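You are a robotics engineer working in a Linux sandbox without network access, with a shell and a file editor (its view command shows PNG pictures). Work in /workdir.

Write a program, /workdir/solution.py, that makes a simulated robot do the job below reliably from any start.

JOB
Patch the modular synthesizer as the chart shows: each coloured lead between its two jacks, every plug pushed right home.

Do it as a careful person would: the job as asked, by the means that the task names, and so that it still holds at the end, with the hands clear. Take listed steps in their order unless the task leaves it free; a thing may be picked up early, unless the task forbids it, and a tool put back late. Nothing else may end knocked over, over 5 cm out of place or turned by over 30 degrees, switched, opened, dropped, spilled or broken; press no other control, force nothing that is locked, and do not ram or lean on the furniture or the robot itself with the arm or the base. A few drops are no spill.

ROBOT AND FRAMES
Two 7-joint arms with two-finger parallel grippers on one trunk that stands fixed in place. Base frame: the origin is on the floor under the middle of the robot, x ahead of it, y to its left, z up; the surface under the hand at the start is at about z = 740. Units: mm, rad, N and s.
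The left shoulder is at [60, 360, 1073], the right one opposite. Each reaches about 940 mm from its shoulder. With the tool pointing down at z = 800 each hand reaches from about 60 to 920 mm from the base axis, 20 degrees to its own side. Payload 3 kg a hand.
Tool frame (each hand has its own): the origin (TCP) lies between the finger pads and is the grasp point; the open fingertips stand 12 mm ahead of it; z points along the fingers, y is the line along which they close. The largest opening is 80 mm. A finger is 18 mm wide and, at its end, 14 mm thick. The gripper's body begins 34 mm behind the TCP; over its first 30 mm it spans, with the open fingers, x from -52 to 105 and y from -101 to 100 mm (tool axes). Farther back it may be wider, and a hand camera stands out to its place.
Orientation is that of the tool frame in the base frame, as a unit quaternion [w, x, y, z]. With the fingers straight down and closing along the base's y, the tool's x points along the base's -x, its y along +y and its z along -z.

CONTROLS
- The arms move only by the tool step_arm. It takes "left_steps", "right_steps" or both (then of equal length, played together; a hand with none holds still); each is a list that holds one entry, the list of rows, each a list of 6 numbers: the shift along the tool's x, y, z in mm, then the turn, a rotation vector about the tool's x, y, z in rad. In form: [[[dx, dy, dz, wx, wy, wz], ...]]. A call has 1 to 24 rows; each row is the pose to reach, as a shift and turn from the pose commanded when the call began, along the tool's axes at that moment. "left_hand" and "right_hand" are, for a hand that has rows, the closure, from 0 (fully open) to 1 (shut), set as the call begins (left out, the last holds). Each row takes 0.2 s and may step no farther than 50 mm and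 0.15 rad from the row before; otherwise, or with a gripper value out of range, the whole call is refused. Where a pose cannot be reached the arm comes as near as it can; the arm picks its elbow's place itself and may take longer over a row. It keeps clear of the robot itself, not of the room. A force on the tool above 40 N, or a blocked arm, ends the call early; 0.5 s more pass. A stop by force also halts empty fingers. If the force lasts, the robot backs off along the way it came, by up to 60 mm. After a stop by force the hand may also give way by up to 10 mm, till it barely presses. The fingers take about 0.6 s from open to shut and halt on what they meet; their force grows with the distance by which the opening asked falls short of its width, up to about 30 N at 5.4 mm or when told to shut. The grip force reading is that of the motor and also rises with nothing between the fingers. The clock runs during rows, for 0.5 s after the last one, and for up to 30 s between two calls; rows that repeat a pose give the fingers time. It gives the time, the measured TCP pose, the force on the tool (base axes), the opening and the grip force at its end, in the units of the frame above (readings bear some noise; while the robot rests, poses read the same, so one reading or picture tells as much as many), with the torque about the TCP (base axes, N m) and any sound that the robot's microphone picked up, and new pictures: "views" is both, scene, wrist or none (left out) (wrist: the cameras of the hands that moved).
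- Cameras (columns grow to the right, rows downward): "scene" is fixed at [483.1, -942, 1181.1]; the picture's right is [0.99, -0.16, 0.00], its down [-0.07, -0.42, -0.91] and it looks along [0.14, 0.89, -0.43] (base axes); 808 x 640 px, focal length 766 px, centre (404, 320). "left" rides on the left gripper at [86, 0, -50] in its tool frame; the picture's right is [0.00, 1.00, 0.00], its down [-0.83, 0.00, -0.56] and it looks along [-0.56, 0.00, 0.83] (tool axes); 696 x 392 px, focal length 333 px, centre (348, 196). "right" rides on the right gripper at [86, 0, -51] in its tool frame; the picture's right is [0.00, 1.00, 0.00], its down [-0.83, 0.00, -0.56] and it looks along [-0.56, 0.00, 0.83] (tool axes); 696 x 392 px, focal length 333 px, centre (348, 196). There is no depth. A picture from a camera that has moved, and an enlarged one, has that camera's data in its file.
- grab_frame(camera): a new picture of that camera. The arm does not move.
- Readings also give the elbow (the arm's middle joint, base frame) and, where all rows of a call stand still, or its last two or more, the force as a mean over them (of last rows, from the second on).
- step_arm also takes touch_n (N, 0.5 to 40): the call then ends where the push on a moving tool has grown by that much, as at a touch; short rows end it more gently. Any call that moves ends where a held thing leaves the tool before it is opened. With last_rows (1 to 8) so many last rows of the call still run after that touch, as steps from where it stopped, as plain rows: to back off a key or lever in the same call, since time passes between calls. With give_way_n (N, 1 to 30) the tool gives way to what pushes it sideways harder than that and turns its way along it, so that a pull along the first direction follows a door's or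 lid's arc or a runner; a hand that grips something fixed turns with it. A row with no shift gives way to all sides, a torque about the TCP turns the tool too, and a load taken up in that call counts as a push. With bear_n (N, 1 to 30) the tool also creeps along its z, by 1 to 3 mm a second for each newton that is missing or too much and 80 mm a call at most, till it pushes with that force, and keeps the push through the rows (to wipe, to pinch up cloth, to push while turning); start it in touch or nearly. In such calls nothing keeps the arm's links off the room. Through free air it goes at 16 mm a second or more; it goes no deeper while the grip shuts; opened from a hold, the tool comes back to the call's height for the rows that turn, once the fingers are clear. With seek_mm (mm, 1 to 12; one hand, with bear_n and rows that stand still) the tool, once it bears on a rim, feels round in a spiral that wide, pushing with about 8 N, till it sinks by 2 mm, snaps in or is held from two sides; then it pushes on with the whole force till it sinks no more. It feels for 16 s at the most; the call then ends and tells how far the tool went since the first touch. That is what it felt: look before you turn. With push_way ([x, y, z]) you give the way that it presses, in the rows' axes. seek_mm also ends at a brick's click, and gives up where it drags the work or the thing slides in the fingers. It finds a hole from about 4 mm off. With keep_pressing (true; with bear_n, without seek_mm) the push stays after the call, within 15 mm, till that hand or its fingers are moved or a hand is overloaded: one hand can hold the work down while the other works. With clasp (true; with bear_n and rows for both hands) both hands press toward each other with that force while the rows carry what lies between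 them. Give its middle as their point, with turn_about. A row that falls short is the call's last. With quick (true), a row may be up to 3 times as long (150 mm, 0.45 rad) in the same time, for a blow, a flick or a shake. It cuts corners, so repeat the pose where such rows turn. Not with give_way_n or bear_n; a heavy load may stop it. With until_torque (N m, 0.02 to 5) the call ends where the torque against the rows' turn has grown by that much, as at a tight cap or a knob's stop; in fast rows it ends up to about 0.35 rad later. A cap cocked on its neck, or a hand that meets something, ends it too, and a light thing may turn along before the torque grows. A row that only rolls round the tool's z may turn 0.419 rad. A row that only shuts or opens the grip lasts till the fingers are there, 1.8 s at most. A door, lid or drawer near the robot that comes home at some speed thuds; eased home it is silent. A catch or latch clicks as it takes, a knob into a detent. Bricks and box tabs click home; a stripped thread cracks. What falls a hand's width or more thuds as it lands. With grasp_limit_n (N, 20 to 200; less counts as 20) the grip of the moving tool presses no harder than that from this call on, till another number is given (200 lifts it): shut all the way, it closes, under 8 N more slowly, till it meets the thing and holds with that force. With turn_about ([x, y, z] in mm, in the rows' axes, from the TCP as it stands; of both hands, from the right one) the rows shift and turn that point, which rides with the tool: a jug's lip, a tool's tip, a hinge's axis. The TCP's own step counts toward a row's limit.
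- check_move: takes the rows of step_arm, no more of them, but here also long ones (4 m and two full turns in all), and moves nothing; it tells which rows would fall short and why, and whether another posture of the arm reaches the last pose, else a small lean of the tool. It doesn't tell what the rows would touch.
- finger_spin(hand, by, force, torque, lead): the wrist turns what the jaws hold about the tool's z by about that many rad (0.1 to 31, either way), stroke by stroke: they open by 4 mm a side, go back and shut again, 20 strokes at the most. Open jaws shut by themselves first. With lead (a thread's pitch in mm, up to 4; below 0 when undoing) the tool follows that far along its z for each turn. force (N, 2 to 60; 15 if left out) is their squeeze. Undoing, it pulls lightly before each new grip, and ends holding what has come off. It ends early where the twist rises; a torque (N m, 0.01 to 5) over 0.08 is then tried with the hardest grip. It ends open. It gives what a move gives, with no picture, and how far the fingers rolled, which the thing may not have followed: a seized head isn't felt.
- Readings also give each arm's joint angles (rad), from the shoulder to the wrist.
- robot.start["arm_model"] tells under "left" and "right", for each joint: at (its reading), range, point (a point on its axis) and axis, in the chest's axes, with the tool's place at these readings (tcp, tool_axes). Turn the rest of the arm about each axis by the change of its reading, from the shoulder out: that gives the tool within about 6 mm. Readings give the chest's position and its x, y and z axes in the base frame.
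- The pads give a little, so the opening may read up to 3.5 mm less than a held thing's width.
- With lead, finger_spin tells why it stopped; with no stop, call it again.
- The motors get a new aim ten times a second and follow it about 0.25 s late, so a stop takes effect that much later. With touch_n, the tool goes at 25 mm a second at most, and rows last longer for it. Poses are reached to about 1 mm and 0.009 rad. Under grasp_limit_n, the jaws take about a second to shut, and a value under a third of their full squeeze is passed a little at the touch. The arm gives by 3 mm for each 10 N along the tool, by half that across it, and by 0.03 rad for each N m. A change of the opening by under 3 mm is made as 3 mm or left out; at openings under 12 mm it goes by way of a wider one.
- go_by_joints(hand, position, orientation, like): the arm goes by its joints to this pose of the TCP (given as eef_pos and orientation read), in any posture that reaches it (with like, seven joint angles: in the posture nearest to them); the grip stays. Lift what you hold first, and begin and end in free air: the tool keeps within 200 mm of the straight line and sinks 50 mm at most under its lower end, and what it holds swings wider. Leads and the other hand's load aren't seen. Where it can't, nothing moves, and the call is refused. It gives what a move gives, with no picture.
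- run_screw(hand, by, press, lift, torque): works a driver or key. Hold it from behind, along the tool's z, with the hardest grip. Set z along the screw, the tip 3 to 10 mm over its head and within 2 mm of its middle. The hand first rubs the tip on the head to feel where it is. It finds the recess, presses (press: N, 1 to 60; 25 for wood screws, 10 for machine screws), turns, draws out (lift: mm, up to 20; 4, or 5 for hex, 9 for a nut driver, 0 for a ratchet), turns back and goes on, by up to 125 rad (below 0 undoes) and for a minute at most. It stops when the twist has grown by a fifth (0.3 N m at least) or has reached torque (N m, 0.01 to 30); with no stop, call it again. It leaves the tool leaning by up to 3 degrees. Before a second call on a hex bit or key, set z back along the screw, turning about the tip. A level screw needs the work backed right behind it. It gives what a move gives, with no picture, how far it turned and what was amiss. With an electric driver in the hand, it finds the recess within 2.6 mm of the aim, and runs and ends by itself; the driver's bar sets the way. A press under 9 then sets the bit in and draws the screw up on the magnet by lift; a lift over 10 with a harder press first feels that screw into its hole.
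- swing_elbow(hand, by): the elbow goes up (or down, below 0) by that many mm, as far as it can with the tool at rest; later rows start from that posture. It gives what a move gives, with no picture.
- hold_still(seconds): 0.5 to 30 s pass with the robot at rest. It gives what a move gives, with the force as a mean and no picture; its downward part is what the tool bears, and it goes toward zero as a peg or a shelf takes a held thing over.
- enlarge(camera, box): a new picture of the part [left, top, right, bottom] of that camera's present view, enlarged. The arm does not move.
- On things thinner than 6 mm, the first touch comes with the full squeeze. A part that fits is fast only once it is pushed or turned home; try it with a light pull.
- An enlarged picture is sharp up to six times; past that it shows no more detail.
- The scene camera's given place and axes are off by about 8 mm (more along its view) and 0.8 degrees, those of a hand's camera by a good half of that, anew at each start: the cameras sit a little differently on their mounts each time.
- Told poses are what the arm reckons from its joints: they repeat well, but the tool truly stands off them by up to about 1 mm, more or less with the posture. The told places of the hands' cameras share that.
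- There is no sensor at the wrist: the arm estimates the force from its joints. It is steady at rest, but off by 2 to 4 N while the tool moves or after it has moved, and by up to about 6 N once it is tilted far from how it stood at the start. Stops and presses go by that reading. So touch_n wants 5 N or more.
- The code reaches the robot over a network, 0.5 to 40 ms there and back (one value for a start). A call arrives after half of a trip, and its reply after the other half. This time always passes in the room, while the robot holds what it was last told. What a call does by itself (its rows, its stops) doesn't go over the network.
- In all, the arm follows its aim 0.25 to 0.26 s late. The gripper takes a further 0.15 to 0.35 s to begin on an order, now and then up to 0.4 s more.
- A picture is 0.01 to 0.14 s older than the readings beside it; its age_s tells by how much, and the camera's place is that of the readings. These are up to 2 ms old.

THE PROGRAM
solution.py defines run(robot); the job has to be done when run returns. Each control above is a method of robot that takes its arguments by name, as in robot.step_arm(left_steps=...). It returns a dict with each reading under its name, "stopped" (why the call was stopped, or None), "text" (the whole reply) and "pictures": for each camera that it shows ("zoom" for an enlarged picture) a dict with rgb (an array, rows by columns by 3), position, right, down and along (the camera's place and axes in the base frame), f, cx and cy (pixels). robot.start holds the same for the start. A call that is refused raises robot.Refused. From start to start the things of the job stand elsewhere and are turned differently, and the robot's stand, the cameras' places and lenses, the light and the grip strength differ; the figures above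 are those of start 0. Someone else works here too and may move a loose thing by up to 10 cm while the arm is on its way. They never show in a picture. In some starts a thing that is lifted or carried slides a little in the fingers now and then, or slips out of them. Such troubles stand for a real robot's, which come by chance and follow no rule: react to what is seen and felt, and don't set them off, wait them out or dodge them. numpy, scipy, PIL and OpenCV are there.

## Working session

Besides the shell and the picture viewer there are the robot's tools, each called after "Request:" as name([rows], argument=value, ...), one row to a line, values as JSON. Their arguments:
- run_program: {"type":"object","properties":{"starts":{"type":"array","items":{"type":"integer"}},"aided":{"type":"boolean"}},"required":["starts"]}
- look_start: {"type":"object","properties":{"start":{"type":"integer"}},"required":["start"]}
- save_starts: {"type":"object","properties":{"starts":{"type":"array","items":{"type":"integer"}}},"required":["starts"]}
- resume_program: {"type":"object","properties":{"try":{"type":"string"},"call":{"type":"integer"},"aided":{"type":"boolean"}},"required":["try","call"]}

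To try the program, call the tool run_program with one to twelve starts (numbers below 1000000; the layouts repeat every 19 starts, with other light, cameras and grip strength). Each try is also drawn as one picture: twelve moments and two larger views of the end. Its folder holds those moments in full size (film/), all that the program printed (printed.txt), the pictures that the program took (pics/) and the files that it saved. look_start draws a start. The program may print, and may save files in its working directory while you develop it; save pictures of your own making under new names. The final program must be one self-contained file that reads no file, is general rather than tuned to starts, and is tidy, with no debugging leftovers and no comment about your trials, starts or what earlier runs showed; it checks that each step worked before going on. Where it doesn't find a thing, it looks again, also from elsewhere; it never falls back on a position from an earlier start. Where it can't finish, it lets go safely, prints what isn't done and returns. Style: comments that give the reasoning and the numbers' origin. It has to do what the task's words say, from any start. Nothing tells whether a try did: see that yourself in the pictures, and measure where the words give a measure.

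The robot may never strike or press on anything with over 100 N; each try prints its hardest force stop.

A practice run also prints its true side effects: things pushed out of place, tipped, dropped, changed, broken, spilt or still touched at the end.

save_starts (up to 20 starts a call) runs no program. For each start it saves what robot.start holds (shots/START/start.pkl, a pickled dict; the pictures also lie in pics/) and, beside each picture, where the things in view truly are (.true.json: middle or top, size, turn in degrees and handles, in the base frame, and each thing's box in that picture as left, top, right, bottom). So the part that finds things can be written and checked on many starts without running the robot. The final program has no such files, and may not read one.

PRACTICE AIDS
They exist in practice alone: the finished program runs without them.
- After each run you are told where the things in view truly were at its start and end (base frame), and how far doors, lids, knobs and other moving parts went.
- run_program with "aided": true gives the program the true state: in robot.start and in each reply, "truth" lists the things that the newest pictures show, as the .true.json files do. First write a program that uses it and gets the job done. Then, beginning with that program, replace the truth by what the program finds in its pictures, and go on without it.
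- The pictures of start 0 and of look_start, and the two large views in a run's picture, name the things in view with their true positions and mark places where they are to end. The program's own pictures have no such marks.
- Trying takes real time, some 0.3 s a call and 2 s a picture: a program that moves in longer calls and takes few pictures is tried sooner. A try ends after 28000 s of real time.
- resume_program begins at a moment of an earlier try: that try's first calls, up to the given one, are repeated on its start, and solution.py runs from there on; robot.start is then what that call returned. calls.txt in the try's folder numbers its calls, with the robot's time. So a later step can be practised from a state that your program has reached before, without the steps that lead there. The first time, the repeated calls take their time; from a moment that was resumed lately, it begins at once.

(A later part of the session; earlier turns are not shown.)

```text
    v009 right run f=333
    v010 right run f=667
    v011 right run f=667
    v012 right run f=667
    v013 right run f=667
    c15 t=8.2 rel L p=[ 554.3  155.2 1182.2] F=[ 0.1  0.1 -1.8] op=0.0 q=[ 0.2 -0.3  0.2  2.2 -0.   0.8  0.3]   
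    c15 t=8.2 rel R p=[ 546.1 -162.9 1182.3] F=[0.4 1.1 0.1] op=0.0 q=[ 0.2 -0.3  0.2  2.2 -0.1  0.9  0.4]   
    v014 left rel f=333
    v015 right rel f=333
    v016 left run f=835
    v017 left run f=835
    v018 left run f=835
    v019 right run f=835
    v020 right run f=835
    v021 right run f=835
    c24 t=11.1 rel L p=[644.5 154.4 901.6] F=[ 0.1 -0.8 -0.3] op=0.0 q=[ 0.1  0.4  0.2  2.1 -0.2  0.5  0.5]   
    c24 t=11.1 rel R p=[ 635.8 -167.6  901.2] F=[-0.4  0.9 -0.6] op=0.0 q=[ 0.2  0.3  0.1  2.1 -0.2  0.5  0.5]   
    v022 left rel f=333
    v023 right rel f=333
    c27 t=13.4 rel L p=[726.4 152.  926.8] F=[-0.8  0.1 -0.9] op=0.0 q=[ 0.2  1.2  0.2  0.5 -0.1  1.9  0.3]   
    c27 t=13.4 rel R p=[ 722.6 -168.4  928.6] F=[-0.9  0.9 -1.3] op=0.0 q=[ 0.2  1.1  0.2  0.7 -0.   1.9  0.3]   
Traceback (most recent call last):
  File "solution.py", line 703, in run
    C+=rel([90,-160,150],0,50)
       ~~~^^^^^^^^^^^^^^^^^^^^
  File "solution.py", line 696, in rel
    A.move({h:(P.origin+P.axes@(np.array(p,float)*[1,-SIDE[h],1]),P.axes@turn('z',-SIDE[h]*yaw)@turn('x',-SIDE[h]*roll)@upright(0,lean)) for h in HANDS})
    ~~~~~~^^^^^^^^^^^^^^^^^^^^^^^^^^^^^^^^^^^^^^^^^^^^^^^^^^^^^^^^^^^^^^^^^^^^^^^^^^^^^^^^^^^^^^^^^^^^^^^^^^^^^^^^^^^^^^^^^^^^^^^^^^^^^^^^^^^^^^^^^^^^^^^
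  File "solution.py", line 632, in move
    raise Trouble(f"the {hand} hand fell short of its goal")
<run_path>.Trouble: the left hand fell short of its goal

start 3: the program crashed; ended at 15 s after 27 calls; force stops 0; side effects: none; picture: runs/009_start3/film.png
truly, at the start (base frame, mm): blue patch lead middle [676.0, 404.0, 743.0]; blue plug middle [576.0, 418.0, 746.0], turned 92.0 degrees; blue plug middle [578.0, 380.0, 746.0], turned 92.0 degrees; yellow patch lead middle [540.0, 261.0, 743.0]; yellow plug middle [459.0, 270.0, 746.0], turned 66.0 degrees; yellow plug middle [443.0, 235.0, 746.0], turned 66.0 degrees; purple patch lead middle [628.0, 229.0, 743.0]; purple plug middle [536.0, 241.0, 746.0], turned 81.0 degrees; purple plug middle [530.0, 203.0, 746.0], turned 81.0 degrees; green patch lead middle [579.0, -247.0, 743.0]; green plug middle [477.0, -238.0, 746.0], turned 109.0 degrees; green plug middle [489.0, -274.0, 746.0], turned 109.0 degrees; orange patch lead middle [732.0, -347.0, 743.0]; orange plug middle [634.0, -325.0, 746.0], turned 89.0 degrees; orange plug middle [633.0, -363.0, 746.0], turned 89.0 degrees; red patch lead middle [606.0, -427.0, 743.0]
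truly, at the end (base frame, mm): blue patch lead middle [676.0, 404.0, 743.0]; blue plug middle [576.0, 418.0, 746.0], turned 92.0 degrees; blue plug middle [578.0, 380.0, 746.0], turned 92.0 degrees; yellow patch lead middle [540.0, 261.0, 743.0]; yellow plug middle [459.0, 270.0, 746.0], turned 66.0 degrees; yellow plug middle [443.0, 235.0, 746.0], turned 66.0 degrees; purple patch lead middle [628.0, 229.0, 743.0]; purple plug middle [536.0, 241.0, 746.0], turned 81.0 degrees; purple plug middle [530.0, 203.0, 746.0], turned 81.0 degrees; green patch lead middle [579.0, -247.0, 743.0]; green plug middle [477.0, -238.0, 746.0], turned 109.0 degrees; green plug middle [489.0, -274.0, 746.0], turned 109.0 degrees; orange patch lead middle [732.0, -347.0, 743.0]; orange plug middle [634.0, -325.0, 746.0], turned 89.0 degrees; orange plug middle [633.0, -363.0, 746.0], turned 89.0 degrees; red patch lead middle [606.0, -427.0, 743.0]
and': 1.0, 'right_hand': 1.0}  
    c1 t=2.0 both R p=[ 690.4 -200.7 1030.5] F=[-0.4 -1.1  3.1] op=0.0 q=[0.2 0.9 0.1 0.8 0.1 2.  0.3] {'left_hand': 1.0, 'right_hand': 1.0}  
    v002 left run f=333
    v003 right run f=333
PANEL (array([608.6, -10. , 792. ]), 0.75)
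    c4 t=6.2 both L p=[ 640.2  299.9 1049.4] F=[-4.   1.1 -0.6] op=0.0 q=[0.  0.5 0.1 1.3 0.  1.9 0.1]   
    c4 t=6.2 both R p=[ 640.3 -300.9 1049.7] F=[ 0.5 -0.3  0.9] op=0.0 q=[0.  0.5 0.  1.3 0.  1.9 0.1]   
    v004 left run f=333
    v005 left run f=667
    v006 left run f=667
    v007 left run f=667
    v008 left run f=667
    v009 right run f=333
    v010 right run f=667
    v011 right run f=667
    v012 right run f=667
    v013 right run f=667
    c15 t=9.1 rel L p=[ 476.7  148.2 1181.5] F=[0.1 0.7 0.6] op=0.0 q=[ 0.2 -0.5  0.3  2.4 -0.   0.9  0.4]   
    c15 t=9.1 rel R p=[ 480.  -172.  1182.2] F=[-0.6 -1.   0.2] op=0.0 q=[ 0.2 -0.5  0.2  2.4  0.   0.9  0.3]   
    v014 left rel f=333
    v015 right rel f=333
    v016 left run f=835
    v017 left run f=835
    v018 left run f=835
    v019 right run f=835
    v020 right run f=835
    v021 right run f=835
    c24 t=12.1 rel L p=[568.1 148.2 902.6] F=[-1.4 -0.7  0.6] op=0.0 q=[ 0.1  0.2  0.3  2.3 -0.3  0.4  0.6]   
    c24 t=12.1 rel R p=[ 570.4 -170.4  900.8] F=[-1.6  0.   2. ] op=0.0 q=[ 0.1  0.2  0.2  2.4 -0.3  0.4  0.6]   
    v022 left rel f=333
    v023 right rel f=333
    c27 t=14.8 rel L p=[677.4 152.  936.1] F=[-4.3  0.5 -1.8] op=0.0 q=[ 0.1  1.2  0.3  0.6 -0.   2.1  0.4]   
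    c27 t=14.8 rel R p=[ 681.3 -169.1  936.5] F=[ 0.8 -1.7  1.8] op=0.0 q=[ 0.1  1.1  0.3  0.6 -0.   2.1  0.3]   
Traceback (most recent call last):
  File "solution.py", line 703, in run
    C+=rel([90,-160,150],0,50)
       ~~~^^^^^^^^^^^^^^^^^^^^
  File "solution.py", line 696, in rel
    A.move({h:(P.origin+P.axes@(np.array(p,float)*[1,-SIDE[h],1]),P.axes@turn('z',-SIDE[h]*yaw)@turn('x',-SIDE[h]*roll)@upright(0,lean)) for h in HANDS})
    ~~~~~~^^^^^^^^^^^^^^^^^^^^^^^^^^^^^^^^^^^^^^^^^^^^^^^^^^^^^^^^^^^^^^^^^^^^^^^^^^^^^^^^^^^^^^^^^^^^^^^^^^^^^^^^^^^^^^^^^^^^^^^^^^^^^^^^^^^^^^^^^^^^^^^
  File "solution.py", line 632, in move
    raise Trouble(f"the {hand} hand fell short of its goal")
<run_path>.Trouble: the left hand fell short of its goal

start 4: the program crashed; ended at 15 s after 27 calls; force stops 0; side effects: none; picture: runs/009_start4/film.png
truly, at the start (base frame, mm): blue patch lead middle [720.0, 395.0, 744.0]; blue plug middle [642.0, 453.0, 746.0], turned 68.0 degrees; blue plug middle [617.0, 416.0, 746.0], turned 70.0 degrees; yellow patch lead middle [789.0, 379.0, 743.0]; yellow plug middle [691.0, 359.0, 746.0], turned 108.0 degrees; yellow plug middle [705.0, 326.0, 746.0], turned 113.0 degrees; purple patch lead middle [557.0, 128.0, 743.0]; purple plug middle [485.0, 198.0, 746.0], turned 57.0 degrees; purple plug middle [464.0, 166.0, 746.0], turned 57.0 degrees; green patch lead middle [730.0, -260.0, 744.0]; green plug middle [633.0, -266.0, 746.0], turned 106.0 degrees; green plug middle [635.0, -296.0, 746.0], turned 102.0 degrees; orange patch lead middle [635.0, -257.0, 743.0]; orange plug middle [543.0, -236.0, 746.0], turned 94.0 degrees; orange plug middle [532.0, -271.0, 746.0], turned 90.0 degrees; red patch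 lead middle [579.0, -332.0, 743.0]
truly, at the end (base frame, mm): blue patch lead middle [720.0, 395.0, 744.0]; blue plug middle [642.0, 453.0, 746.0], turned 68.0 degrees; blue plug middle [617.0, 416.0, 746.0], turned 70.0 degrees; yellow patch lead middle [789.0, 379.0, 743.0]; yellow plug middle [691.0, 359.0, 746.0], turned 108.0 degrees; yellow plug middle [705.0, 326.0, 746.0], turned 113.0 degrees; purple patch lead middle [557.0, 128.0, 743.0]; purple plug middle [485.0, 198.0, 746.0], turned 57.0 degrees; purple plug middle [464.0, 166.0, 746.0], turned 57.0 degrees; green patch lead middle [730.0, -260.0, 744.0]; green plug middle [633.0, -266.0, 746.0], turned 106.0 degrees; green plug middle [635.0, -296.0, 746.0], turned 102.0 degrees; orange patch lead middle [635.0, -257.0, 743.0]; orange plug middle [543.0, -236.0, 746.0], turned 94.0 degrees; orange plug middle [532.0, -271.0, 746.0], turned 90.0 degrees; red patch lead middle [579.0, -332.0, 743.0]
nd': 1.0, 'right_hand': 1.0}  
    c1 t=2.2 both R p=[ 690.  -201.3 1030.1] F=[ 0.4 -1.6 -1.4] op=0.0 q=[0.2 0.9 0.1 0.8 0.1 2.  0.2] {'left_hand': 1.0, 'right_hand': 1.0}  
    v002 left run f=333
    v003 right run f=333
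PANEL (array([687.7,   1.5, 792. ]), -2.25)
    c4 t=6.3 both L p=[ 639.   300.  1050.7] F=[-2.1 -0.4  1. ] op=0.0 q=[0.1 0.5 0.  1.3 0.  1.9 0.1]   
    c4 t=6.3 both R p=[ 640.  -299.1 1050.3] F=[ 1.1 -0.1 -0.2] op=0.0 q=[0.1 0.5 0.  1.3 0.  1.9 0.1]   
    v004 left run f=333
    v005 left run f=667
    v006 left run f=667
    v007 left run f=667
    v008 left run f=667
    v009 right run f=333
    v010 right run f=667
    v011 right run f=667
    v012 right run f=667
    v013 right run f=667
    c15 t=9.3 rel L p=[ 563.9  165.7 1181.2] F=[-0.5  0.3  1.8] op=0.0 q=[ 0.2 -0.3  0.2  2.2 -0.1  0.8  0.3]   
    c15 t=9.3 rel R p=[ 552.1 -152.9 1182.3] F=[ 2.3 -1.6  0.3] op=0.0 q=[ 0.2 -0.3  0.2  2.2 -0.1  0.9  0.4]   
    v014 left rel f=333
    v015 right rel f=333
    v016 left run f=835
    v017 left run f=835
    v018 left run f=835
    v019 right run f=835
    v020 right run f=835
    v021 right run f=835
    c24 t=12.3 rel L p=[654.1 163.7 901.7] F=[-0.6 -0.9  1. ] op=0.0 q=[ 0.2  0.4  0.1  2.1 -0.2  0.5  0.4]   
    c24 t=12.3 rel R p=[ 641.4 -156.9  901.6] F=[1.3 0.5 0.3] op=0.0 q=[ 0.2  0.4  0.1  2.1 -0.2  0.5  0.5]   
    v022 left rel f=333
    v023 right rel f=333
    c27 t=14.7 rel L p=[733.4 160.1 926.7] F=[-1.5 -1.7  0.2] op=0.0 q=[ 0.2  1.2  0.2  0.4 -0.   1.9  0.3]   
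    c27 t=14.7 rel R p=[ 725.8 -160.8  928.1] F=[-1.4 -1.6 -0.6] op=0.0 q=[ 0.2  1.1  0.2  0.6 -0.   1.9  0.3]   
Traceback (most recent call last):
  File "solution.py", line 703, in run
    C+=rel([90,-160,150],0,50)
       ~~~^^^^^^^^^^^^^^^^^^^^
  File "solution.py", line 696, in rel
    A.move({h:(P.origin+P.axes@(np.array(p,float)*[1,-SIDE[h],1]),P.axes@turn('z',-SIDE[h]*yaw)@turn('x',-SIDE[h]*roll)@upright(0,lean)) for h in HANDS})
    ~~~~~~^^^^^^^^^^^^^^^^^^^^^^^^^^^^^^^^^^^^^^^^^^^^^^^^^^^^^^^^^^^^^^^^^^^^^^^^^^^^^^^^^^^^^^^^^^^^^^^^^^^^^^^^^^^^^^^^^^^^^^^^^^^^^^^^^^^^^^^^^^^^^^^
  File "solution.py", line 632, in move
    raise Trouble(f"the {hand} hand fell short of its goal")
<run_path>.Trouble: the left hand fell short of its goal

start 5: the program crashed; ended at 14 s after 27 calls; force stops 0; side effects: none; picture: runs/009_start5/film.png
truly, at the start (base frame, mm): blue patch lead middle [864.0, 348.0, 743.0]; blue plug middle [788.0, 413.0, 746.0], turned 60.0 degrees; blue plug middle [769.0, 380.0, 746.0], turned 60.0 degrees; yellow patch lead middle [609.0, 293.0, 743.0]; yellow plug middle [513.0, 263.0, 746.0], turned 119.0 degrees; yellow plug middle [532.0, 229.0, 746.0], turned 119.0 degrees; purple patch lead middle [847.0, 244.0, 743.0]; purple plug middle [755.0, 282.0, 746.0], turned 78.0 degrees; purple plug middle [747.0, 245.0, 746.0], turned 78.0 degrees; green patch lead middle [647.0, -316.0, 743.0]; green plug middle [552.0, -284.0, 746.0], turned 83.0 degrees; green plug middle [547.0, -322.0, 746.0], turned 83.0 degrees; orange patch lead middle [844.0, -417.0, 743.0]; orange plug middle [752.0, -376.0, 746.0], turned 76.0 degrees; orange plug middle [743.0, -413.0, 746.0], turned 76.0 degrees; red patch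 lead middle [704.0, -425.0, 743.0]
truly, at the end (base frame, mm): blue patch lead middle [864.0, 348.0, 743.0]; blue plug middle [788.0, 413.0, 746.0], turned 60.0 degrees; blue plug middle [769.0, 380.0, 746.0], turned 60.0 degrees; yellow patch lead middle [609.0, 293.0, 743.0]; yellow plug middle [532.0, 229.0, 746.0], turned 119.0 degrees; purple patch lead middle [847.0, 244.0, 743.0]; purple plug middle [755.0, 282.0, 746.0], turned 78.0 degrees; purple plug middle [747.0, 245.0, 746.0], turned 78.0 degrees; green patch lead middle [647.0, -316.0, 743.0]; green plug middle [552.0, -284.0, 746.0], turned 83.0 degrees; green plug middle [547.0, -322.0, 746.0], turned 83.0 degrees; orange patch lead middle [844.0, -417.0, 743.0]; orange plug middle [752.0, -376.0, 746.0], turned 76.0 degrees; orange plug middle [743.0, -413.0, 746.0], turned 76.0 degrees; red patch lead middle [704.0, -425.0, 743.0]; red plug middle [620.0, -369.0, 746.0], turned 69.0 degrees
d': 1.0, 'right_hand': 1.0}  
    c1 t=2.4 both R p=[ 690.4 -201.1 1030. ] F=[-0.2 -0.5 -1.6] op=0.0 q=[0.2 0.9 0.1 0.8 0.1 2.  0.3] {'left_hand': 1.0, 'right_hand': 1.0}  
    v002 left run f=333
    v003 right run f=333
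PANEL (array([648.6, -53. , 792. ]), 1.5)
    c4 t=5.8 both L p=[ 640.4  299.  1050.9] F=[ 0.  -1.   0.2] op=0.0 q=[0.  0.5 0.1 1.3 0.  1.9 0.1]   
    c4 t=5.8 both R p=[ 638.9 -300.  1050.6] F=[-1.4  0.9 -0.8] op=0.0 q=[0.  0.5 0.1 1.3 0.  1.9 0.1]   
    v004 left run f=333
    v005 left run f=667
    v006 left run f=667
    v007 left run f=667
    v008 left run f=667
    v009 right run f=333
    v010 right run f=667
    v011 right run f=667
    v012 right run f=667
    v013 right run f=667
    c15 t=8.9 rel L p=[ 514.2  103.6 1183.2] F=[-0.4  2.5  0.6] op=0.0 q=[ 0.2 -0.3  0.3  2.2 -0.1  0.9  0.5]   
    c15 t=8.9 rel R p=[ 523.3 -214.7 1181.9] F=[-1.2  1.3 -1.8] op=0.0 q=[ 0.1 -0.5  0.2  2.4  0.   0.9  0.2]   
    v014 left rel f=333
    v015 right rel f=333
    v016 left run f=835
    v017 left run f=835
    v018 left run f=835
    v019 right run f=835
    v020 right run f=835
    v021 right run f=835
    c24 t=11.8 rel L p=[604.2 104.9 901. ] F=[-1.3  0.9  1.6] op=0.0 q=[ 0.2  0.3  0.3  2.1 -0.3  0.5  0.7]   
    c24 t=11.8 rel R p=[ 612.9 -216.1  901.5] F=[-3.2 -0.4  0.2] op=0.0 q=[ 0.1  0.3  0.2  2.3 -0.2  0.4  0.4]   
    v022 left rel f=333
    v023 right rel f=333
    c27 t=14.4 rel L p=[696.9 108.4 930.1] F=[ 0.2 -0.8  0.6] op=0.0 q=[ 0.2  1.2  0.3  0.6 -0.   2.   0.4]   
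    c27 t=14.4 rel R p=[ 711.5 -212.6  932.8] F=[-3.3 -1.3 -0.4] op=0.0 q=[ 0.1  1.1  0.2  0.6 -0.   2.   0.2]   
Traceback (most recent call last):
  File "solution.py", line 703, in run
    C+=rel([90,-160,150],0,50)
       ~~~^^^^^^^^^^^^^^^^^^^^
  File "solution.py", line 696, in rel
    A.move({h:(P.origin+P.axes@(np.array(p,float)*[1,-SIDE[h],1]),P.axes@turn('z',-SIDE[h]*yaw)@turn('x',-SIDE[h]*roll)@upright(0,lean)) for h in HANDS})
    ~~~~~~^^^^^^^^^^^^^^^^^^^^^^^^^^^^^^^^^^^^^^^^^^^^^^^^^^^^^^^^^^^^^^^^^^^^^^^^^^^^^^^^^^^^^^^^^^^^^^^^^^^^^^^^^^^^^^^^^^^^^^^^^^^^^^^^^^^^^^^^^^^^^^^
  File "solution.py", line 632, in move
    raise Trouble(f"the {hand} hand fell short of its goal")
<run_path>.Trouble: the left hand fell short of its goal

start 6: the program crashed; ended at 15 s after 27 calls; force stops 0; side effects: none; picture: runs/009_start6/film.png
truly, at the start (base frame, mm): blue patch lead middle [623.0, 324.0, 743.0]; blue plug middle [522.0, 322.0, 746.0], turned 102.0 degrees; blue plug middle [530.0, 285.0, 746.0], turned 102.0 degrees; yellow patch lead middle [598.0, 226.0, 743.0]; yellow plug middle [499.0, 238.0, 746.0], turned 94.0 degrees; yellow plug middle [502.0, 200.0, 746.0], turned 94.0 degrees; purple patch lead middle [749.0, 239.0, 743.0]; purple plug middle [665.0, 293.0, 746.0], turned 68.0 degrees; purple plug middle [651.0, 258.0, 746.0], turned 68.0 degrees; green patch lead middle [596.0, -227.0, 743.0]; green plug middle [496.0, -220.0, 746.0], turned 122.0 degrees; green plug middle [516.0, -252.0, 746.0], turned 122.0 degrees; orange patch lead middle [820.0, -338.0, 743.0]; orange plug middle [722.0, -317.0, 746.0], turned 89.0 degrees; orange plug middle [722.0, -355.0, 746.0], turned 89.0 degrees; red patch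 lead middle [660.0, -419.0, 743.0]
truly, at the end (base frame, mm): blue patch lead middle [623.0, 324.0, 743.0]; blue plug middle [522.0, 322.0, 746.0], turned 102.0 degrees; blue plug middle [530.0, 285.0, 746.0], turned 102.0 degrees; yellow patch lead middle [598.0, 226.0, 743.0]; yellow plug middle [499.0, 238.0, 746.0], turned 94.0 degrees; yellow plug middle [502.0, 200.0, 746.0], turned 94.0 degrees; purple patch lead middle [749.0, 239.0, 743.0]; purple plug middle [665.0, 293.0, 746.0], turned 68.0 degrees; purple plug middle [651.0, 258.0, 746.0], turned 68.0 degrees; green patch lead middle [596.0, -227.0, 743.0]; green plug middle [496.0, -220.0, 746.0], turned 122.0 degrees; green plug middle [516.0, -252.0, 746.0], turned 122.0 degrees; orange patch lead middle [820.0, -338.0, 743.0]; orange plug middle [722.0, -317.0, 746.0], turned 89.0 degrees; orange plug middle [722.0, -355.0, 746.0], turned 89.0 degrees; red patch lead middle [660.0, -419.0, 743.0]
nd': 1.0, 'right_hand': 1.0}  
    c1 t=2.3 both R p=[ 689.6 -200.4 1029.7] F=[-2.1 -0.6 -2.2] op=0.0 q=[0.1 0.9 0.1 0.8 0.  2.  0.3] {'left_hand': 1.0, 'right_hand': 1.0}  
    v002 left run f=333
    v003 right run f=333
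PANEL (array([673.5,   0.4, 792. ]), -10.5)
    c4 t=5.8 both L p=[ 639.6  299.9 1049.6] F=[ 1.1 -0.7  0.8] op=0.0 q=[0.  0.5 0.1 1.3 0.  1.9 0.1]   
    c4 t=5.8 both R p=[ 640.3 -299.9 1050. ] F=[-0.3  0.5  0.4] op=0.0 q=[0.  0.5 0.1 1.3 0.  1.9 0.1]   
    v004 left run f=333
    v005 left run f=667
    v006 left run f=667
    v007 left run f=667
    v008 left run f=667
    v009 right run f=333
    v010 right run f=667
    v011 right run f=667
    v012 right run f=667
    v013 right run f=667
    c15 t=9.2 rel L p=[ 575.2  181.2 1181.4] F=[ 1.3  0.5 -0.3] op=0.0 q=[ 0.1 -0.3  0.2  2.2  0.   0.8  0. ]   
    c15 t=9.2 rel R p=[ 517.3 -132.  1181.5] F=[-0.7 -0.2 -0.5] op=0.0 q=[ 0.2 -0.4  0.3  2.2 -0.1  0.9  0.6]   
    v014 left rel f=333
    v015 right rel f=333
    v016 left run f=835
    v017 left run f=835
    v018 left run f=835
    v019 right run f=835
    v020 right run f=835
    v021 right run f=835
    c24 t=12.3 rel L p=[663.1 163.7 902.6] F=[ 1.  -1.3  1.2] op=0.0 q=[ 0.1  0.4  0.2  2.  -0.2  0.5  0.3]   
    c24 t=12.3 rel R p=[ 605.5 -151.   902. ] F=[-1.4 -0.8  0.2] op=0.0 q=[ 0.1  0.3  0.2  2.2 -0.3  0.5  0.8]   
    v022 left rel f=333
    v023 right rel f=333
    c27 t=14.6 rel L p=[737.2 151.5 924.8] F=[1.4 0.3 2.3] op=0.0 q=[ 0.2  1.1  0.2  0.6 -0.1  1.8  0.1]   
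    c27 t=14.6 rel R p=[ 690.1 -165.   929.3] F=[-1.4 -2.5 -1.8] op=0.0 q=[ 0.   0.9  0.3  1.2 -0.   1.6  0.5]   
Traceback (most recent call last):
  File "solution.py", line 703, in run
    C+=rel([90,-160,150],0,50)
       ~~~^^^^^^^^^^^^^^^^^^^^
  File "solution.py", line 696, in rel
    A.move({h:(P.origin+P.axes@(np.array(p,float)*[1,-SIDE[h],1]),P.axes@turn('z',-SIDE[h]*yaw)@turn('x',-SIDE[h]*roll)@upright(0,lean)) for h in HANDS})
    ~~~~~~^^^^^^^^^^^^^^^^^^^^^^^^^^^^^^^^^^^^^^^^^^^^^^^^^^^^^^^^^^^^^^^^^^^^^^^^^^^^^^^^^^^^^^^^^^^^^^^^^^^^^^^^^^^^^^^^^^^^^^^^^^^^^^^^^^^^^^^^^^^^^^^
  File "solution.py", line 632, in move
    raise Trouble(f"the {hand} hand fell short of its goal")
<run_path>.Trouble: the left hand fell short of its goal

start 7: the program crashed; ended at 16 s after 27 calls; force stops 0; side effects: none; picture: runs/009_start7/film.png
truly, at the start (base frame, mm): blue patch lead middle [705.0, 454.0, 743.0]; blue plug middle [607.0, 479.0, 746.0], turned 86.0 degrees; blue plug middle [605.0, 442.0, 746.0], turned 86.0 degrees; yellow patch lead middle [567.0, 364.0, 743.0]; yellow plug middle [483.0, 419.0, 746.0], turned 67.0 degrees; yellow plug middle [469.0, 384.0, 746.0], turned 67.0 degrees; purple patch lead middle [656.0, 278.0, 743.0]; purple plug middle [568.0, 326.0, 746.0], turned 72.0 degrees; purple plug middle [556.0, 290.0, 746.0], turned 72.0 degrees; green patch lead middle [586.0, -122.0, 743.0]; green plug middle [487.0, -137.0, 746.0], turned 109.0 degrees; green plug middle [500.0, -173.0, 746.0], turned 109.0 degrees; orange patch lead middle [568.0, -339.0, 743.0]; orange plug middle [489.0, -277.0, 746.0], turned 62.0 degrees; orange plug middle [472.0, -311.0, 746.0], turned 62.0 degrees; red patch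 lead middle [755.0, -336.0, 743.0]
truly, at the end (base frame, mm): blue patch lead middle [705.0, 454.0, 743.0]; blue plug middle [607.0, 479.0, 746.0], turned 86.0 degrees; blue plug middle [605.0, 442.0, 746.0], turned 86.0 degrees; yellow patch lead middle [567.0, 364.0, 743.0]; yellow plug middle [483.0, 419.0, 746.0], turned 67.0 degrees; yellow plug middle [469.0, 384.0, 746.0], turned 67.0 degrees; purple patch lead middle [656.0, 278.0, 743.0]; purple plug middle [568.0, 326.0, 746.0], turned 72.0 degrees; purple plug middle [556.0, 290.0, 746.0], turned 72.0 degrees; green patch lead middle [586.0, -122.0, 743.0]; green plug middle [487.0, -137.0, 746.0], turned 109.0 degrees; green plug middle [500.0, -173.0, 746.0], turned 109.0 degrees; orange patch lead middle [568.0, -339.0, 743.0]; orange plug middle [489.0, -277.0, 746.0], turned 62.0 degrees; orange plug middle [472.0, -311.0, 746.0], turned 62.0 degrees; red patch lead middle [755.0, -336.0, 743.0]
and': 1.0, 'right_hand': 1.0}  
    c1 t=2.1 both R p=[ 689.3 -200.7 1029.6] F=[ 1.5 -0.1  0.3] op=0.0 q=[0.2 0.9 0.1 0.8 0.1 2.1 0.2] {'left_hand': 1.0, 'right_hand': 1.0}  
    v002 left run f=333
    v003 right run f=333
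PANEL (array([624.3,  35.5, 792. ]), 0.75)
    c4 t=6.5 both L p=[ 640.2  300.4 1050.4] F=[ 0.4 -1.8  1. ] op=0.0 q=[0.  0.5 0.1 1.3 0.  1.9 0.1]   
    c4 t=6.5 both R p=[ 639.6 -299.7 1050.6] F=[ 1.4 -1.   1.6] op=0.0 q=[0.1 0.5 0.  1.3 0.1 1.9 0.1]   
    v004 left run f=333
    v005 left run f=667
    v006 left run f=667
    v007 left run f=667
    v008 left run f=667
    v009 right run f=333
    v010 right run f=667
    v011 right run f=667
    v012 right run f=667
    v013 right run f=667
    c15 t=9.7 rel L p=[ 491.7  193.9 1180.6] F=[ 0.6  0.  -0.4] op=0.0 q=[ 0.1 -0.5  0.2  2.4  0.   0.9  0.3]   
    c15 t=9.7 rel R p=[ 496.2 -125.5 1181.6] F=[ 0.7 -0.8  0.3] op=0.0 q=[ 0.3 -0.4  0.2  2.3 -0.1  0.9  0.4]   
    v014 left rel f=333
    v015 right rel f=333
    v016 left run f=835
    v017 left run f=835
    v018 left run f=835
    v019 right run f=835
    v020 right run f=835
    v021 right run f=835
    c24 t=12.7 rel L p=[581.1 195.  902.3] F=[-1.1  0.4  0.8] op=0.0 q=[ 0.1  0.2  0.2  2.3 -0.2  0.4  0.5]   
    c24 t=12.7 rel R p=[ 585.7 -124.   901.9] F=[-0.8  0.4 -0.1] op=0.0 q=[ 0.2  0.3  0.2  2.2 -0.3  0.5  0.6]   
    v022 left rel f=333
    v023 right rel f=333
    c27 t=15.8 rel L p=[691.9 196.1 935. ] F=[ 0.1 -2.5  0.3] op=0.0 q=[ 0.1  1.2  0.2  0.5 -0.   2.1  0.3]   
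    c27 t=15.8 rel R p=[ 687.5 -124.2  932.8] F=[1.1 0.9 0.7] op=0.0 q=[ 0.2  1.2  0.3  0.5 -0.   2.1  0.4]   
Traceback (most recent call last):
  File "solution.py", line 703, in run
    C+=rel([90,-160,150],0,50)
       ~~~^^^^^^^^^^^^^^^^^^^^
  File "solution.py", line 696, in rel
    A.move({h:(P.origin+P.axes@(np.array(p,float)*[1,-SIDE[h],1]),P.axes@turn('z',-SIDE[h]*yaw)@turn('x',-SIDE[h]*roll)@upright(0,lean)) for h in HANDS})
    ~~~~~~^^^^^^^^^^^^^^^^^^^^^^^^^^^^^^^^^^^^^^^^^^^^^^^^^^^^^^^^^^^^^^^^^^^^^^^^^^^^^^^^^^^^^^^^^^^^^^^^^^^^^^^^^^^^^^^^^^^^^^^^^^^^^^^^^^^^^^^^^^^^^^^
  File "solution.py", line 632, in move
    raise Trouble(f"the {hand} hand fell short of its goal")
<run_path>.Trouble: the left hand fell short of its goal

start 8: the program crashed; ended at 14 s after 27 calls; force stops 0; side effects: none; picture: runs/009_start8/film.png
truly, at the start (base frame, mm): blue patch lead middle [596.0, 284.0, 743.0]; blue plug middle [506.0, 328.0, 746.0], turned 74.0 degrees; blue plug middle [495.0, 292.0, 746.0], turned 74.0 degrees; yellow patch lead middle [808.0, 259.0, 743.0]; yellow plug middle [719.0, 305.0, 746.0], turned 73.0 degrees; yellow plug middle [708.0, 269.0, 746.0], turned 73.0 degrees; purple patch lead middle [665.0, 242.0, 744.0]; purple plug middle [562.0, 249.0, 746.0], turned 110.0 degrees; purple plug middle [575.0, 213.0, 746.0], turned 110.0 degrees; green patch lead middle [591.0, -365.0, 743.0]; green plug middle [517.0, -300.0, 746.0], turned 60.0 degrees; green plug middle [498.0, -333.0, 746.0], turned 60.0 degrees; orange patch lead middle [754.0, -354.0, 743.0]; orange plug middle [659.0, -384.0, 746.0], turned 118.0 degrees; orange plug middle [677.0, -418.0, 746.0], turned 118.0 degrees; red patch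 lead middle [807.0, -548.0, 743.0]
truly, at the end (base frame, mm): blue patch lead middle [596.0, 284.0, 743.0]; blue plug middle [506.0, 328.0, 746.0], turned 74.0 degrees; blue plug middle [495.0, 292.0, 746.0], turned 74.0 degrees; yellow patch lead middle [808.0, 259.0, 743.0]; yellow plug middle [719.0, 305.0, 746.0], turned 73.0 degrees; yellow plug middle [708.0, 269.0, 746.0], turned 73.0 degrees; purple patch lead middle [665.0, 242.0, 744.0]; purple plug middle [562.0, 249.0, 746.0], turned 110.0 degrees; purple plug middle [575.0, 213.0, 746.0], turned 110.0 degrees; green patch lead middle [591.0, -365.0, 743.0]; green plug middle [517.0, -300.0, 746.0], turned 60.0 degrees; green plug middle [498.0, -333.0, 746.0], turned 60.0 degrees; orange patch lead middle [754.0, -354.0, 743.0]; orange plug middle [659.0, -384.0, 746.0], turned 118.0 degrees; orange plug middle [677.0, -418.0, 746.0], turned 118.0 degrees; red patch lead middle [807.0, -548.0, 743.0]
left_hand': 1.0, 'right_hand': 1.0}  
    c1 t=2.2 both R p=[ 689.6 -200.1 1030.2] F=[0.9 0.3 1.8] op=0.0 q=[0.2 0.9 0.1 0.8 0.1 2.1 0.2] {'left_hand': 1.0, 'right_hand': 1.0}  
    v002 left run f=333
    v003 right run f=333
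PANEL (array([607.6, -56.5, 792. ]), 0.75)
    c4 t=5.7 both L p=[ 640.3  300.  1051.5] F=[ 0.6 -1.4  0.2] op=0.0 q=[0.1 0.5 0.  1.3 0.  1.9 0.1]   
    c4 t=5.7 both R p=[ 639.7 -300.1 1050. ] F=[0.7 0.6 2.1] op=0.0 q=[0.1 0.5 0.  1.3 0.  1.9 0.1]   
    v004 left run f=333
    v005 left run f=667
    v006 left run f=667
    v007 left run f=667
    v008 left run f=667
    v009 right run f=333
    v010 right run f=667
    v011 right run f=667
    v012 right run f=667
    v013 right run f=667
    c15 t=8.6 rel L p=[ 474.6  102.8 1181.7] F=[-0.3  1.2  0.4] op=0.0 q=[ 0.2 -0.4  0.3  2.3 -0.1  0.9  0.5]   
    c15 t=8.6 rel R p=[ 479.6 -218.5 1180.8] F=[ 1.1 -1.7 -0.4] op=0.0 q=[ 0.2 -0.6  0.2  2.5  0.   0.9  0.2]   
    v014 left rel f=333
    v015 right rel f=333
    v016 left run f=835
    v017 left run f=835
    v018 left run f=835
    v019 right run f=835
    v020 right run f=835
    v021 right run f=835
    c24 t=11.3 rel L p=[566.9 102.6 902.2] F=[-2.6  0.1  2.1] op=0.0 q=[ 0.2  0.3  0.3  2.3 -0.3  0.5  0.8]   
    c24 t=11.3 rel R p=[ 570.3 -216.   902.8] F=[-0.1 -0.9  0.2] op=0.0 q=[ 0.1  0.2  0.2  2.4 -0.2  0.4  0.4]   
    v022 left rel f=333
    v023 right rel f=333
    c27 t=14.0 rel L p=[671.2 104.  934.5] F=[-0.4  0.3 -2.8] op=0.0 q=[ 0.2  1.1  0.3  0.7 -0.   2.   0.4]   
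    c27 t=14.0 rel R p=[ 684.4 -216.8  938. ] F=[0.1 1.5 3.3] op=0.0 q=[ 0.1  1.2  0.2  0.6 -0.   2.2  0.2]   
Traceback (most recent call last):
  File "solution.py", line 703, in run
    C+=rel([90,-160,150],0,50)
       ~~~^^^^^^^^^^^^^^^^^^^^
  File "solution.py", line 696, in rel
    A.move({h:(P.origin+P.axes@(np.array(p,float)*[1,-SIDE[h],1]),P.axes@turn('z',-SIDE[h]*yaw)@turn('x',-SIDE[h]*roll)@upright(0,lean)) for h in HANDS})
    ~~~~~~^^^^^^^^^^^^^^^^^^^^^^^^^^^^^^^^^^^^^^^^^^^^^^^^^^^^^^^^^^^^^^^^^^^^^^^^^^^^^^^^^^^^^^^^^^^^^^^^^^^^^^^^^^^^^^^^^^^^^^^^^^^^^^^^^^^^^^^^^^^^^^^
  File "solution.py", line 632, in move
    raise Trouble(f"the {hand} hand fell short of its goal")
<run_path>.Trouble: the left hand fell short of its goal

start 9: the program crashed; ended at 15 s after 27 calls; force stops 0; side effects: none; picture: runs/009_start9/film.png
truly, at the start (base frame, mm): blue patch lead middle [581.0, 396.0, 745.0]; blue plug middle [501.0, 457.0, 746.0], turned 64.0 degrees; blue plug middle [485.0, 423.0, 746.0], turned 64.0 degrees; yellow patch lead middle [676.0, 452.0, 743.0]; yellow plug middle [576.0, 443.0, 746.0], turned 106.0 degrees; yellow plug middle [587.0, 406.0, 746.0], turned 106.0 degrees; purple patch lead middle [650.0, 283.0, 743.0]; purple plug middle [561.0, 292.0, 746.0], turned 77.0 degrees; purple plug middle [552.0, 255.0, 746.0], turned 77.0 degrees; green patch lead middle [599.0, -162.0, 743.0]; green plug middle [500.0, -145.0, 746.0], turned 91.0 degrees; green plug middle [501.0, -183.0, 746.0], turned 91.0 degrees; orange patch lead middle [604.0, -280.0, 743.0]; orange plug middle [510.0, -245.0, 746.0], turned 80.0 degrees; orange plug middle [503.0, -283.0, 746.0], turned 80.0 degrees; red patch lead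 middle [614.0, -349.0, 743.0]
truly, at the end (base frame, mm): blue patch lead middle [581.0, 396.0, 745.0]; blue plug middle [501.0, 457.0, 746.0], turned 64.0 degrees; blue plug middle [485.0, 423.0, 746.0], turned 64.0 degrees; yellow patch lead middle [676.0, 452.0, 743.0]; yellow plug middle [576.0, 443.0, 746.0], turned 106.0 degrees; yellow plug middle [587.0, 406.0, 746.0], turned 106.0 degrees; purple patch lead middle [650.0, 283.0, 743.0]; purple plug middle [561.0, 292.0, 746.0], turned 77.0 degrees; green patch lead middle [599.0, -162.0, 743.0]; green plug middle [500.0, -145.0, 746.0], turned 91.0 degrees; green plug middle [501.0, -183.0, 746.0], turned 91.0 degrees; orange patch lead middle [604.0, -280.0, 743.0]; orange plug middle [510.0, -245.0, 746.0], turned 80.0 degrees; orange plug middle [503.0, -283.0, 746.0], turned 80.0 degrees; red patch lead middle [614.0, -349.0, 743.0]; red plug middle [514.0, -334.0, 746.0], turned 92.0 degrees
truly, parts that move: amplifier gain knob turns from 0 (shut) to 270 (open) degrees: 135 at the start, 135 to 135 on the way, 135 at the end
': 1.0, 'right_hand': 1.0}  
    c1 t=2.8 both R p=[ 690.  -200.2 1030.2] F=[-2.3  0.5 -0.2] op=0.0 q=[0.2 0.9 0.1 0.8 0.1 2.  0.2] {'left_hand': 1.0, 'right_hand': 1.0}  
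    v002 left run f=333
    v003 right run f=333
PANEL (array([657.5,  48.8, 792. ]), -3.0)
    c4 t=6.0 both L p=[ 639.9  301.1 1049.5] F=[-2.3 -0.4 -3.3] op=0.0 q=[0.  0.5 0.1 1.3 0.  1.9 0.1]   
    c4 t=6.0 both R p=[ 640.  -300.4 1049.9] F=[-0.8  0.4 -0.2] op=0.0 q=[0.1 0.5 0.  1.3 0.  1.9 0.1]   
    v004 left run f=333
    v005 left run f=667
    v006 left run f=667
    v007 left run f=667
    v008 left run f=667
    v009 right run f=333
    v010 right run f=667
    v011 right run f=667
    v012 right run f=667
    v013 right run f=667
    c15 t=9.1 rel L p=[ 535.8  214.3 1182.4] F=[-2.2  2.3 -0.6] op=0.0 q=[ 0.1 -0.4  0.2  2.3  0.   0.8  0.1]   
    c15 t=9.1 rel R p=[ 519.1 -102.9 1181.7] F=[-1.1  0.8 -2. ] op=0.0 q=[ 0.3 -0.3  0.3  2.2 -0.1  0.9  0.6]   
    v014 left rel f=333
    v015 right rel f=333
    v016 left run f=835
    v017 left run f=835
    v018 left run f=835
    v019 right run f=835
    v020 right run f=835
    v021 right run f=835
    c24 t=11.9 rel L p=[626.5 211.3 901.1] F=[-4.2  0.5 -0.2] op=0.0 q=[ 0.1  0.3  0.2  2.2 -0.2  0.5  0.4]   
    c24 t=11.9 rel R p=[ 610.2 -110.2  901.9] F=[-1.7  2.4 -1.7] op=0.0 q=[ 0.2  0.3  0.2  2.1 -0.3  0.5  0.7]   
    v022 left rel f=333
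    v023 right rel f=333
    c27 t=14.8 rel L p=[718.2 205.4 930.9] F=[-1.5 -0.9 -0.1] op=0.0 q=[ 0.1  1.2  0.2  0.5 -0.1  2.   0.2]   
    c27 t=14.8 rel R p=[ 700.6 -114.   930.1] F=[-0.3 -0.4 -2. ] op=0.0 q=[ 0.2  1.1  0.3  0.7 -0.   1.9  0.4]   
Traceback (most recent call last):
  File "solution.py", line 703, in run
    C+=rel([90,-160,150],0,50)
       ~~~^^^^^^^^^^^^^^^^^^^^
  File "solution.py", line 696, in rel
    A.move({h:(P.origin+P.axes@(np.array(p,float)*[1,-SIDE[h],1]),P.axes@turn('z',-SIDE[h]*yaw)@turn('x',-SIDE[h]*roll)@upright(0,lean)) for h in HANDS})
    ~~~~~~^^^^^^^^^^^^^^^^^^^^^^^^^^^^^^^^^^^^^^^^^^^^^^^^^^^^^^^^^^^^^^^^^^^^^^^^^^^^^^^^^^^^^^^^^^^^^^^^^^^^^^^^^^^^^^^^^^^^^^^^^^^^^^^^^^^^^^^^^^^^^^^
  File "solution.py", line 632, in move
    raise Trouble(f"the {hand} hand fell short of its goal")
<run_path>.Trouble: the left hand fell short of its goal

start 10: the program crashed; ended at 14 s after 27 calls; force stops 0; side effects: none; picture: runs/009_start10/film.png
truly, at the start (base frame, mm): blue patch lead middle [749.0, 422.0, 743.0]; blue plug middle [662.0, 472.0, 746.0], turned 71.0 degrees; blue plug middle [649.0, 436.0, 746.0], turned 71.0 degrees; yellow patch lead middle [613.0, 264.0, 743.0]; yellow plug middle [513.0, 254.0, 746.0], turned 106.0 degrees; yellow plug middle [523.0, 218.0, 746.0], turned 106.0 degrees; purple patch lead middle [825.0, 284.0, 743.0]; purple plug middle [725.0, 285.0, 746.0], turned 100.0 degrees; purple plug middle [731.0, 247.0, 746.0], turned 100.0 degrees; green patch lead middle [639.0, -207.0, 743.0]; green plug middle [541.0, -228.0, 746.0], turned 113.0 degrees; green plug middle [556.0, -263.0, 746.0], turned 113.0 degrees; orange patch lead middle [867.0, -380.0, 743.0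]; orange plug middle [779.0, -333.0, 746.0], turned 73.0 degrees; orange plug middle [768.0, -370.0, 746.0], turned 73.0 degrees; red patch lead middle [770.0, -418.0, 743.0]
truly, at the end (base frame, mm): blue patch lead middle [749.0, 422.0, 743.0]; blue plug middle [662.0, 472.0, 746.0], turned 71.0 degrees; blue plug middle [649.0, 436.0, 746.0], turned 71.0 degrees; yellow patch lead middle [613.0, 264.0, 743.0]; yellow plug middle [513.0, 254.0, 746.0], turned 106.0 degrees; yellow plug middle [523.0, 218.0, 746.0], turned 106.0 degrees; purple patch lead middle [825.0, 284.0, 743.0]; purple plug middle [725.0, 285.0, 746.0], turned 100.0 degrees; purple plug middle [731.0, 247.0, 746.0], turned 100.0 degrees; green patch lead middle [639.0, -207.0, 743.0]; green plug middle [541.0, -228.0, 746.0], turned 113.0 degrees; green plug middle [556.0, -263.0, 746.0], turned 113.0 degrees; orange patch lead middle [867.0, -380.0, 743.0]; orange plug middle [779.0, -333.0, 746.0], turned 73.0 degrees; orange plug middle [768.0, -370.0, 746.0], turned 73.0 degrees; red patch lead middle [770.0, -418.0, 743.0]
_hand': 1.0, 'right_hand': 1.0}  
    c1 t=2.2 both R p=[ 690.1 -199.8 1029.5] F=[-0.5 -0.1  1.6] op=0.0 q=[0.2 0.9 0.1 0.8 0.1 2.1 0.3] {'left_hand': 1.0, 'right_hand': 1.0}  
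    v002 left run f=333
    v003 right run f=333
PANEL (array([741.2,  -4.6, 792. ]), -5.25)
    c4 t=5.6 both L p=[ 639.6  301.  1049.9] F=[1.8 3.5 0.3] op=0.0 q=[0.  0.5 0.  1.3 0.  1.9 0.1]   
    c4 t=5.6 both R p=[ 639.2 -300.1 1050.3] F=[ 1.7 -1.2  1.1] op=0.0 q=[0.1 0.5 0.  1.3 0.  1.9 0.1]   
    v004 left run f=333
    v005 left run f=667
    v006 left run f=667
    v007 left run f=667
    v008 left run f=667
    v009 right run f=333
    v010 right run f=667
    v011 right run f=667
    v012 right run f=667
    v013 right run f=667
    c15 t=8.7 rel L p=[ 626.2  166.7 1182.3] F=[ 1.8  1.3 -2.4] op=0.0 q=[ 0.2 -0.1  0.2  2.  -0.   0.8  0.2]   
    c15 t=8.7 rel R p=[ 597.5 -152.  1182.1] F=[-0.4  0.  -0.4] op=0.0 q=[ 0.2 -0.2  0.2  2.1 -0.2  0.9  0.5]   
    v014 left rel f=333
    v015 right rel f=333
    v016 left run f=835
    v017 left run f=835
    v018 left run f=835
    v019 right run f=835
    v020 right run f=835
    v021 right run f=835
    c24 t=11.5 rel L p=[716.1 159.1 902.3] F=[ 0.8  0.4 -1.6] op=0.0 q=[ 0.2  0.5  0.1  1.8 -0.2  0.6  0.3]   
    c24 t=11.5 rel R p=[ 686.7 -159.7  901.9] F=[ 0.5 -0.4  1. ] op=0.0 q=[ 0.2  0.5  0.1  1.9 -0.2  0.6  0.6]   
    v022 left rel f=333
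    v023 right rel f=333
    c27 t=13.8 rel L p=[772.9 154.  919.9] F=[ 1.   2.4 -1.2] op=0.0 q=[ 0.2  1.2  0.1  0.6 -0.1  1.7  0.2]   
    c27 t=13.8 rel R p=[ 755.5 -167.6  923.1] F=[1.  0.6 0.7] op=0.0 q=[ 0.2  1.1  0.2  0.7 -0.   1.7  0.4]   
Traceback (most recent call last):
  File "solution.py", line 703, in run
    C+=rel([90,-160,150],0,50)
       ~~~^^^^^^^^^^^^^^^^^^^^
  File "solution.py", line 696, in rel
    A.move({h:(P.origin+P.axes@(np.array(p,float)*[1,-SIDE[h],1]),P.axes@turn('z',-SIDE[h]*yaw)@turn('x',-SIDE[h]*roll)@upright(0,lean)) for h in HANDS})
    ~~~~~~^^^^^^^^^^^^^^^^^^^^^^^^^^^^^^^^^^^^^^^^^^^^^^^^^^^^^^^^^^^^^^^^^^^^^^^^^^^^^^^^^^^^^^^^^^^^^^^^^^^^^^^^^^^^^^^^^^^^^^^^^^^^^^^^^^^^^^^^^^^^^^^
  File "solution.py", line 632, in move
    raise Trouble(f"the {hand} hand fell short of its goal")
<run_path>.Trouble: the left hand fell short of its goal

start 11: the program crashed; ended at 14 s after 27 calls; force stops 0; side effects: none; picture: runs/009_start11/film.png
truly, at the start (base frame, mm): blue patch lead middle [670.0, 377.0, 743.0]; blue plug middle [570.0, 378.0, 746.0], turned 100.0 degrees; blue plug middle [576.0, 341.0, 746.0], turned 100.0 degrees; yellow patch lead middle [622.0, 244.0, 746.0]; yellow plug middle [526.0, 258.0, 746.0], turned 88.0 degrees; yellow plug middle [525.0, 220.0, 746.0], turned 88.0 degrees; purple patch lead middle [713.0, 273.0, 743.0]; purple plug middle [620.0, 238.0, 746.0], turned 121.0 degrees; purple plug middle [640.0, 205.0, 746.0], turned 121.0 degrees; green patch lead middle [665.0, -265.0, 743.0]; green plug middle [565.0, -269.0, 746.0], turned 103.0 degrees; green plug middle [574.0, -306.0, 746.0], turned 103.0 degrees; orange patch lead middle [660.0, -329.0, 743.0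]; orange plug middle [562.0, -350.0, 746.0], turned 113.0 degrees; orange plug middle [577.0, -385.0, 746.0], turned 113.0 degrees; red patch lead middle [579.0, -404.0, 743.0]
truly, at the end (base frame, mm): blue patch lead middle [670.0, 377.0, 743.0]; blue plug middle [570.0, 378.0, 746.0], turned 100.0 degrees; blue plug middle [576.0, 341.0, 746.0], turned 100.0 degrees; yellow patch lead middle [622.0, 244.0, 746.0]; yellow plug middle [526.0, 258.0, 746.0], turned 88.0 degrees; yellow plug middle [525.0, 220.0, 746.0], turned 88.0 degrees; purple patch lead middle [713.0, 273.0, 743.0]; purple plug middle [620.0, 238.0, 746.0], turned 121.0 degrees; purple plug middle [640.0, 205.0, 746.0], turned 121.0 degrees; green patch lead middle [665.0, -265.0, 743.0]; green plug middle [565.0, -269.0, 746.0], turned 103.0 degrees; green plug middle [574.0, -306.0, 746.0], turned 103.0 degrees; orange patch lead middle [660.0, -329.0, 743.0]; orange plug middle [562.0, -350.0, 746.0], turned 113.0 degrees; orange plug middle [577.0, -385.0, 746.0], turned 113.0 degrees; red patch lead middle [579.0, -404.0, 743.0]
t_hand': 1.0, 'right_hand': 1.0}  
    c1 t=2.2 both R p=[ 689.7 -200.  1030.2] F=[ 2.2  0.5 -0.6] op=0.0 q=[0.2 0.9 0.1 0.8 0.1 2.1 0.3] {'left_hand': 1.0, 'right_hand': 1.0}  
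    v002 left run f=333
    v003 right run f=333
PANEL (array([680.9, -66. , 792. ]), -3.0)
    c4 t=5.6 both L p=[ 639.6  299.5 1050.9] F=[ 1.4 -2.6 -0.6] op=0.0 q=[0.  0.5 0.1 1.3 0.  1.9 0.1]   
    c4 t=5.6 both R p=[ 640.8 -300.9 1049.2] F=[ 2.   1.2 -1.1] op=0.0 q=[0.  0.5 0.1 1.3 0.  1.9 0.1]   
    v004 left run f=333
    v005 left run f=667
    v006 left run f=667
    v007 left run f=667
    v008 left run f=667
    v009 right run f=333
    v010 right run f=667
    v011 right run f=667
    v012 right run f=667
    v013 right run f=667
    c15 t=8.8 rel L p=[ 561.8   99.4 1181.2] F=[1.7 0.9 0.2] op=0.0 q=[ 0.2 -0.2  0.3  2.1 -0.1  0.9  0.4]   
    c15 t=8.8 rel R p=[ 542.4 -218.6 1182.5] F=[ 1.1 -0.7 -0.3] op=0.0 q=[ 0.1 -0.4  0.2  2.3 -0.   0.9  0.3]   
    v014 left rel f=333
    v015 right rel f=333
    v016 left run f=835
    v017 left run f=835
    v018 left run f=835
    v019 right run f=835
    v020 right run f=835
    v021 right run f=835
    c24 t=11.9 rel L p=[649.4  96.8 902. ] F=[1.1 0.3 0.6] op=0.0 q=[ 0.2  0.4  0.2  2.  -0.3  0.6  0.6]   
    c24 t=11.9 rel R p=[ 633.3 -223.5  902.4] F=[ 2.  -0.2  1.1] op=0.0 q=[ 0.1  0.3  0.2  2.2 -0.2  0.5  0.4]   
    v022 left rel f=333
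    v023 right rel f=333
    c27 t=14.3 rel L p=[723.3  92.4 925.4] F=[ 0.8 -1.9  0.3] op=0.0 q=[ 0.3  1.2  0.2  0.6 -0.1  1.8  0.4]   
    c27 t=14.3 rel R p=[ 719.2 -227.8  928.4] F=[ 2.6 -0.1 -0.7] op=0.0 q=[ 0.1  1.   0.2  0.9 -0.   1.8  0.3]   
Traceback (most recent call last):
  File "solution.py", line 703, in run
    C+=rel([90,-160,150],0,50)
       ~~~^^^^^^^^^^^^^^^^^^^^
  File "solution.py", line 696, in rel
    A.move({h:(P.origin+P.axes@(np.array(p,float)*[1,-SIDE[h],1]),P.axes@turn('z',-SIDE[h]*yaw)@turn('x',-SIDE[h]*roll)@upright(0,lean)) for h in HANDS})
    ~~~~~~^^^^^^^^^^^^^^^^^^^^^^^^^^^^^^^^^^^^^^^^^^^^^^^^^^^^^^^^^^^^^^^^^^^^^^^^^^^^^^^^^^^^^^^^^^^^^^^^^^^^^^^^^^^^^^^^^^^^^^^^^^^^^^^^^^^^^^^^^^^^^^^
  File "solution.py", line 632, in move
    raise Trouble(f"the {hand} hand fell short of its goal")
<run_path>.Trouble: the left hand fell short of its goal
```

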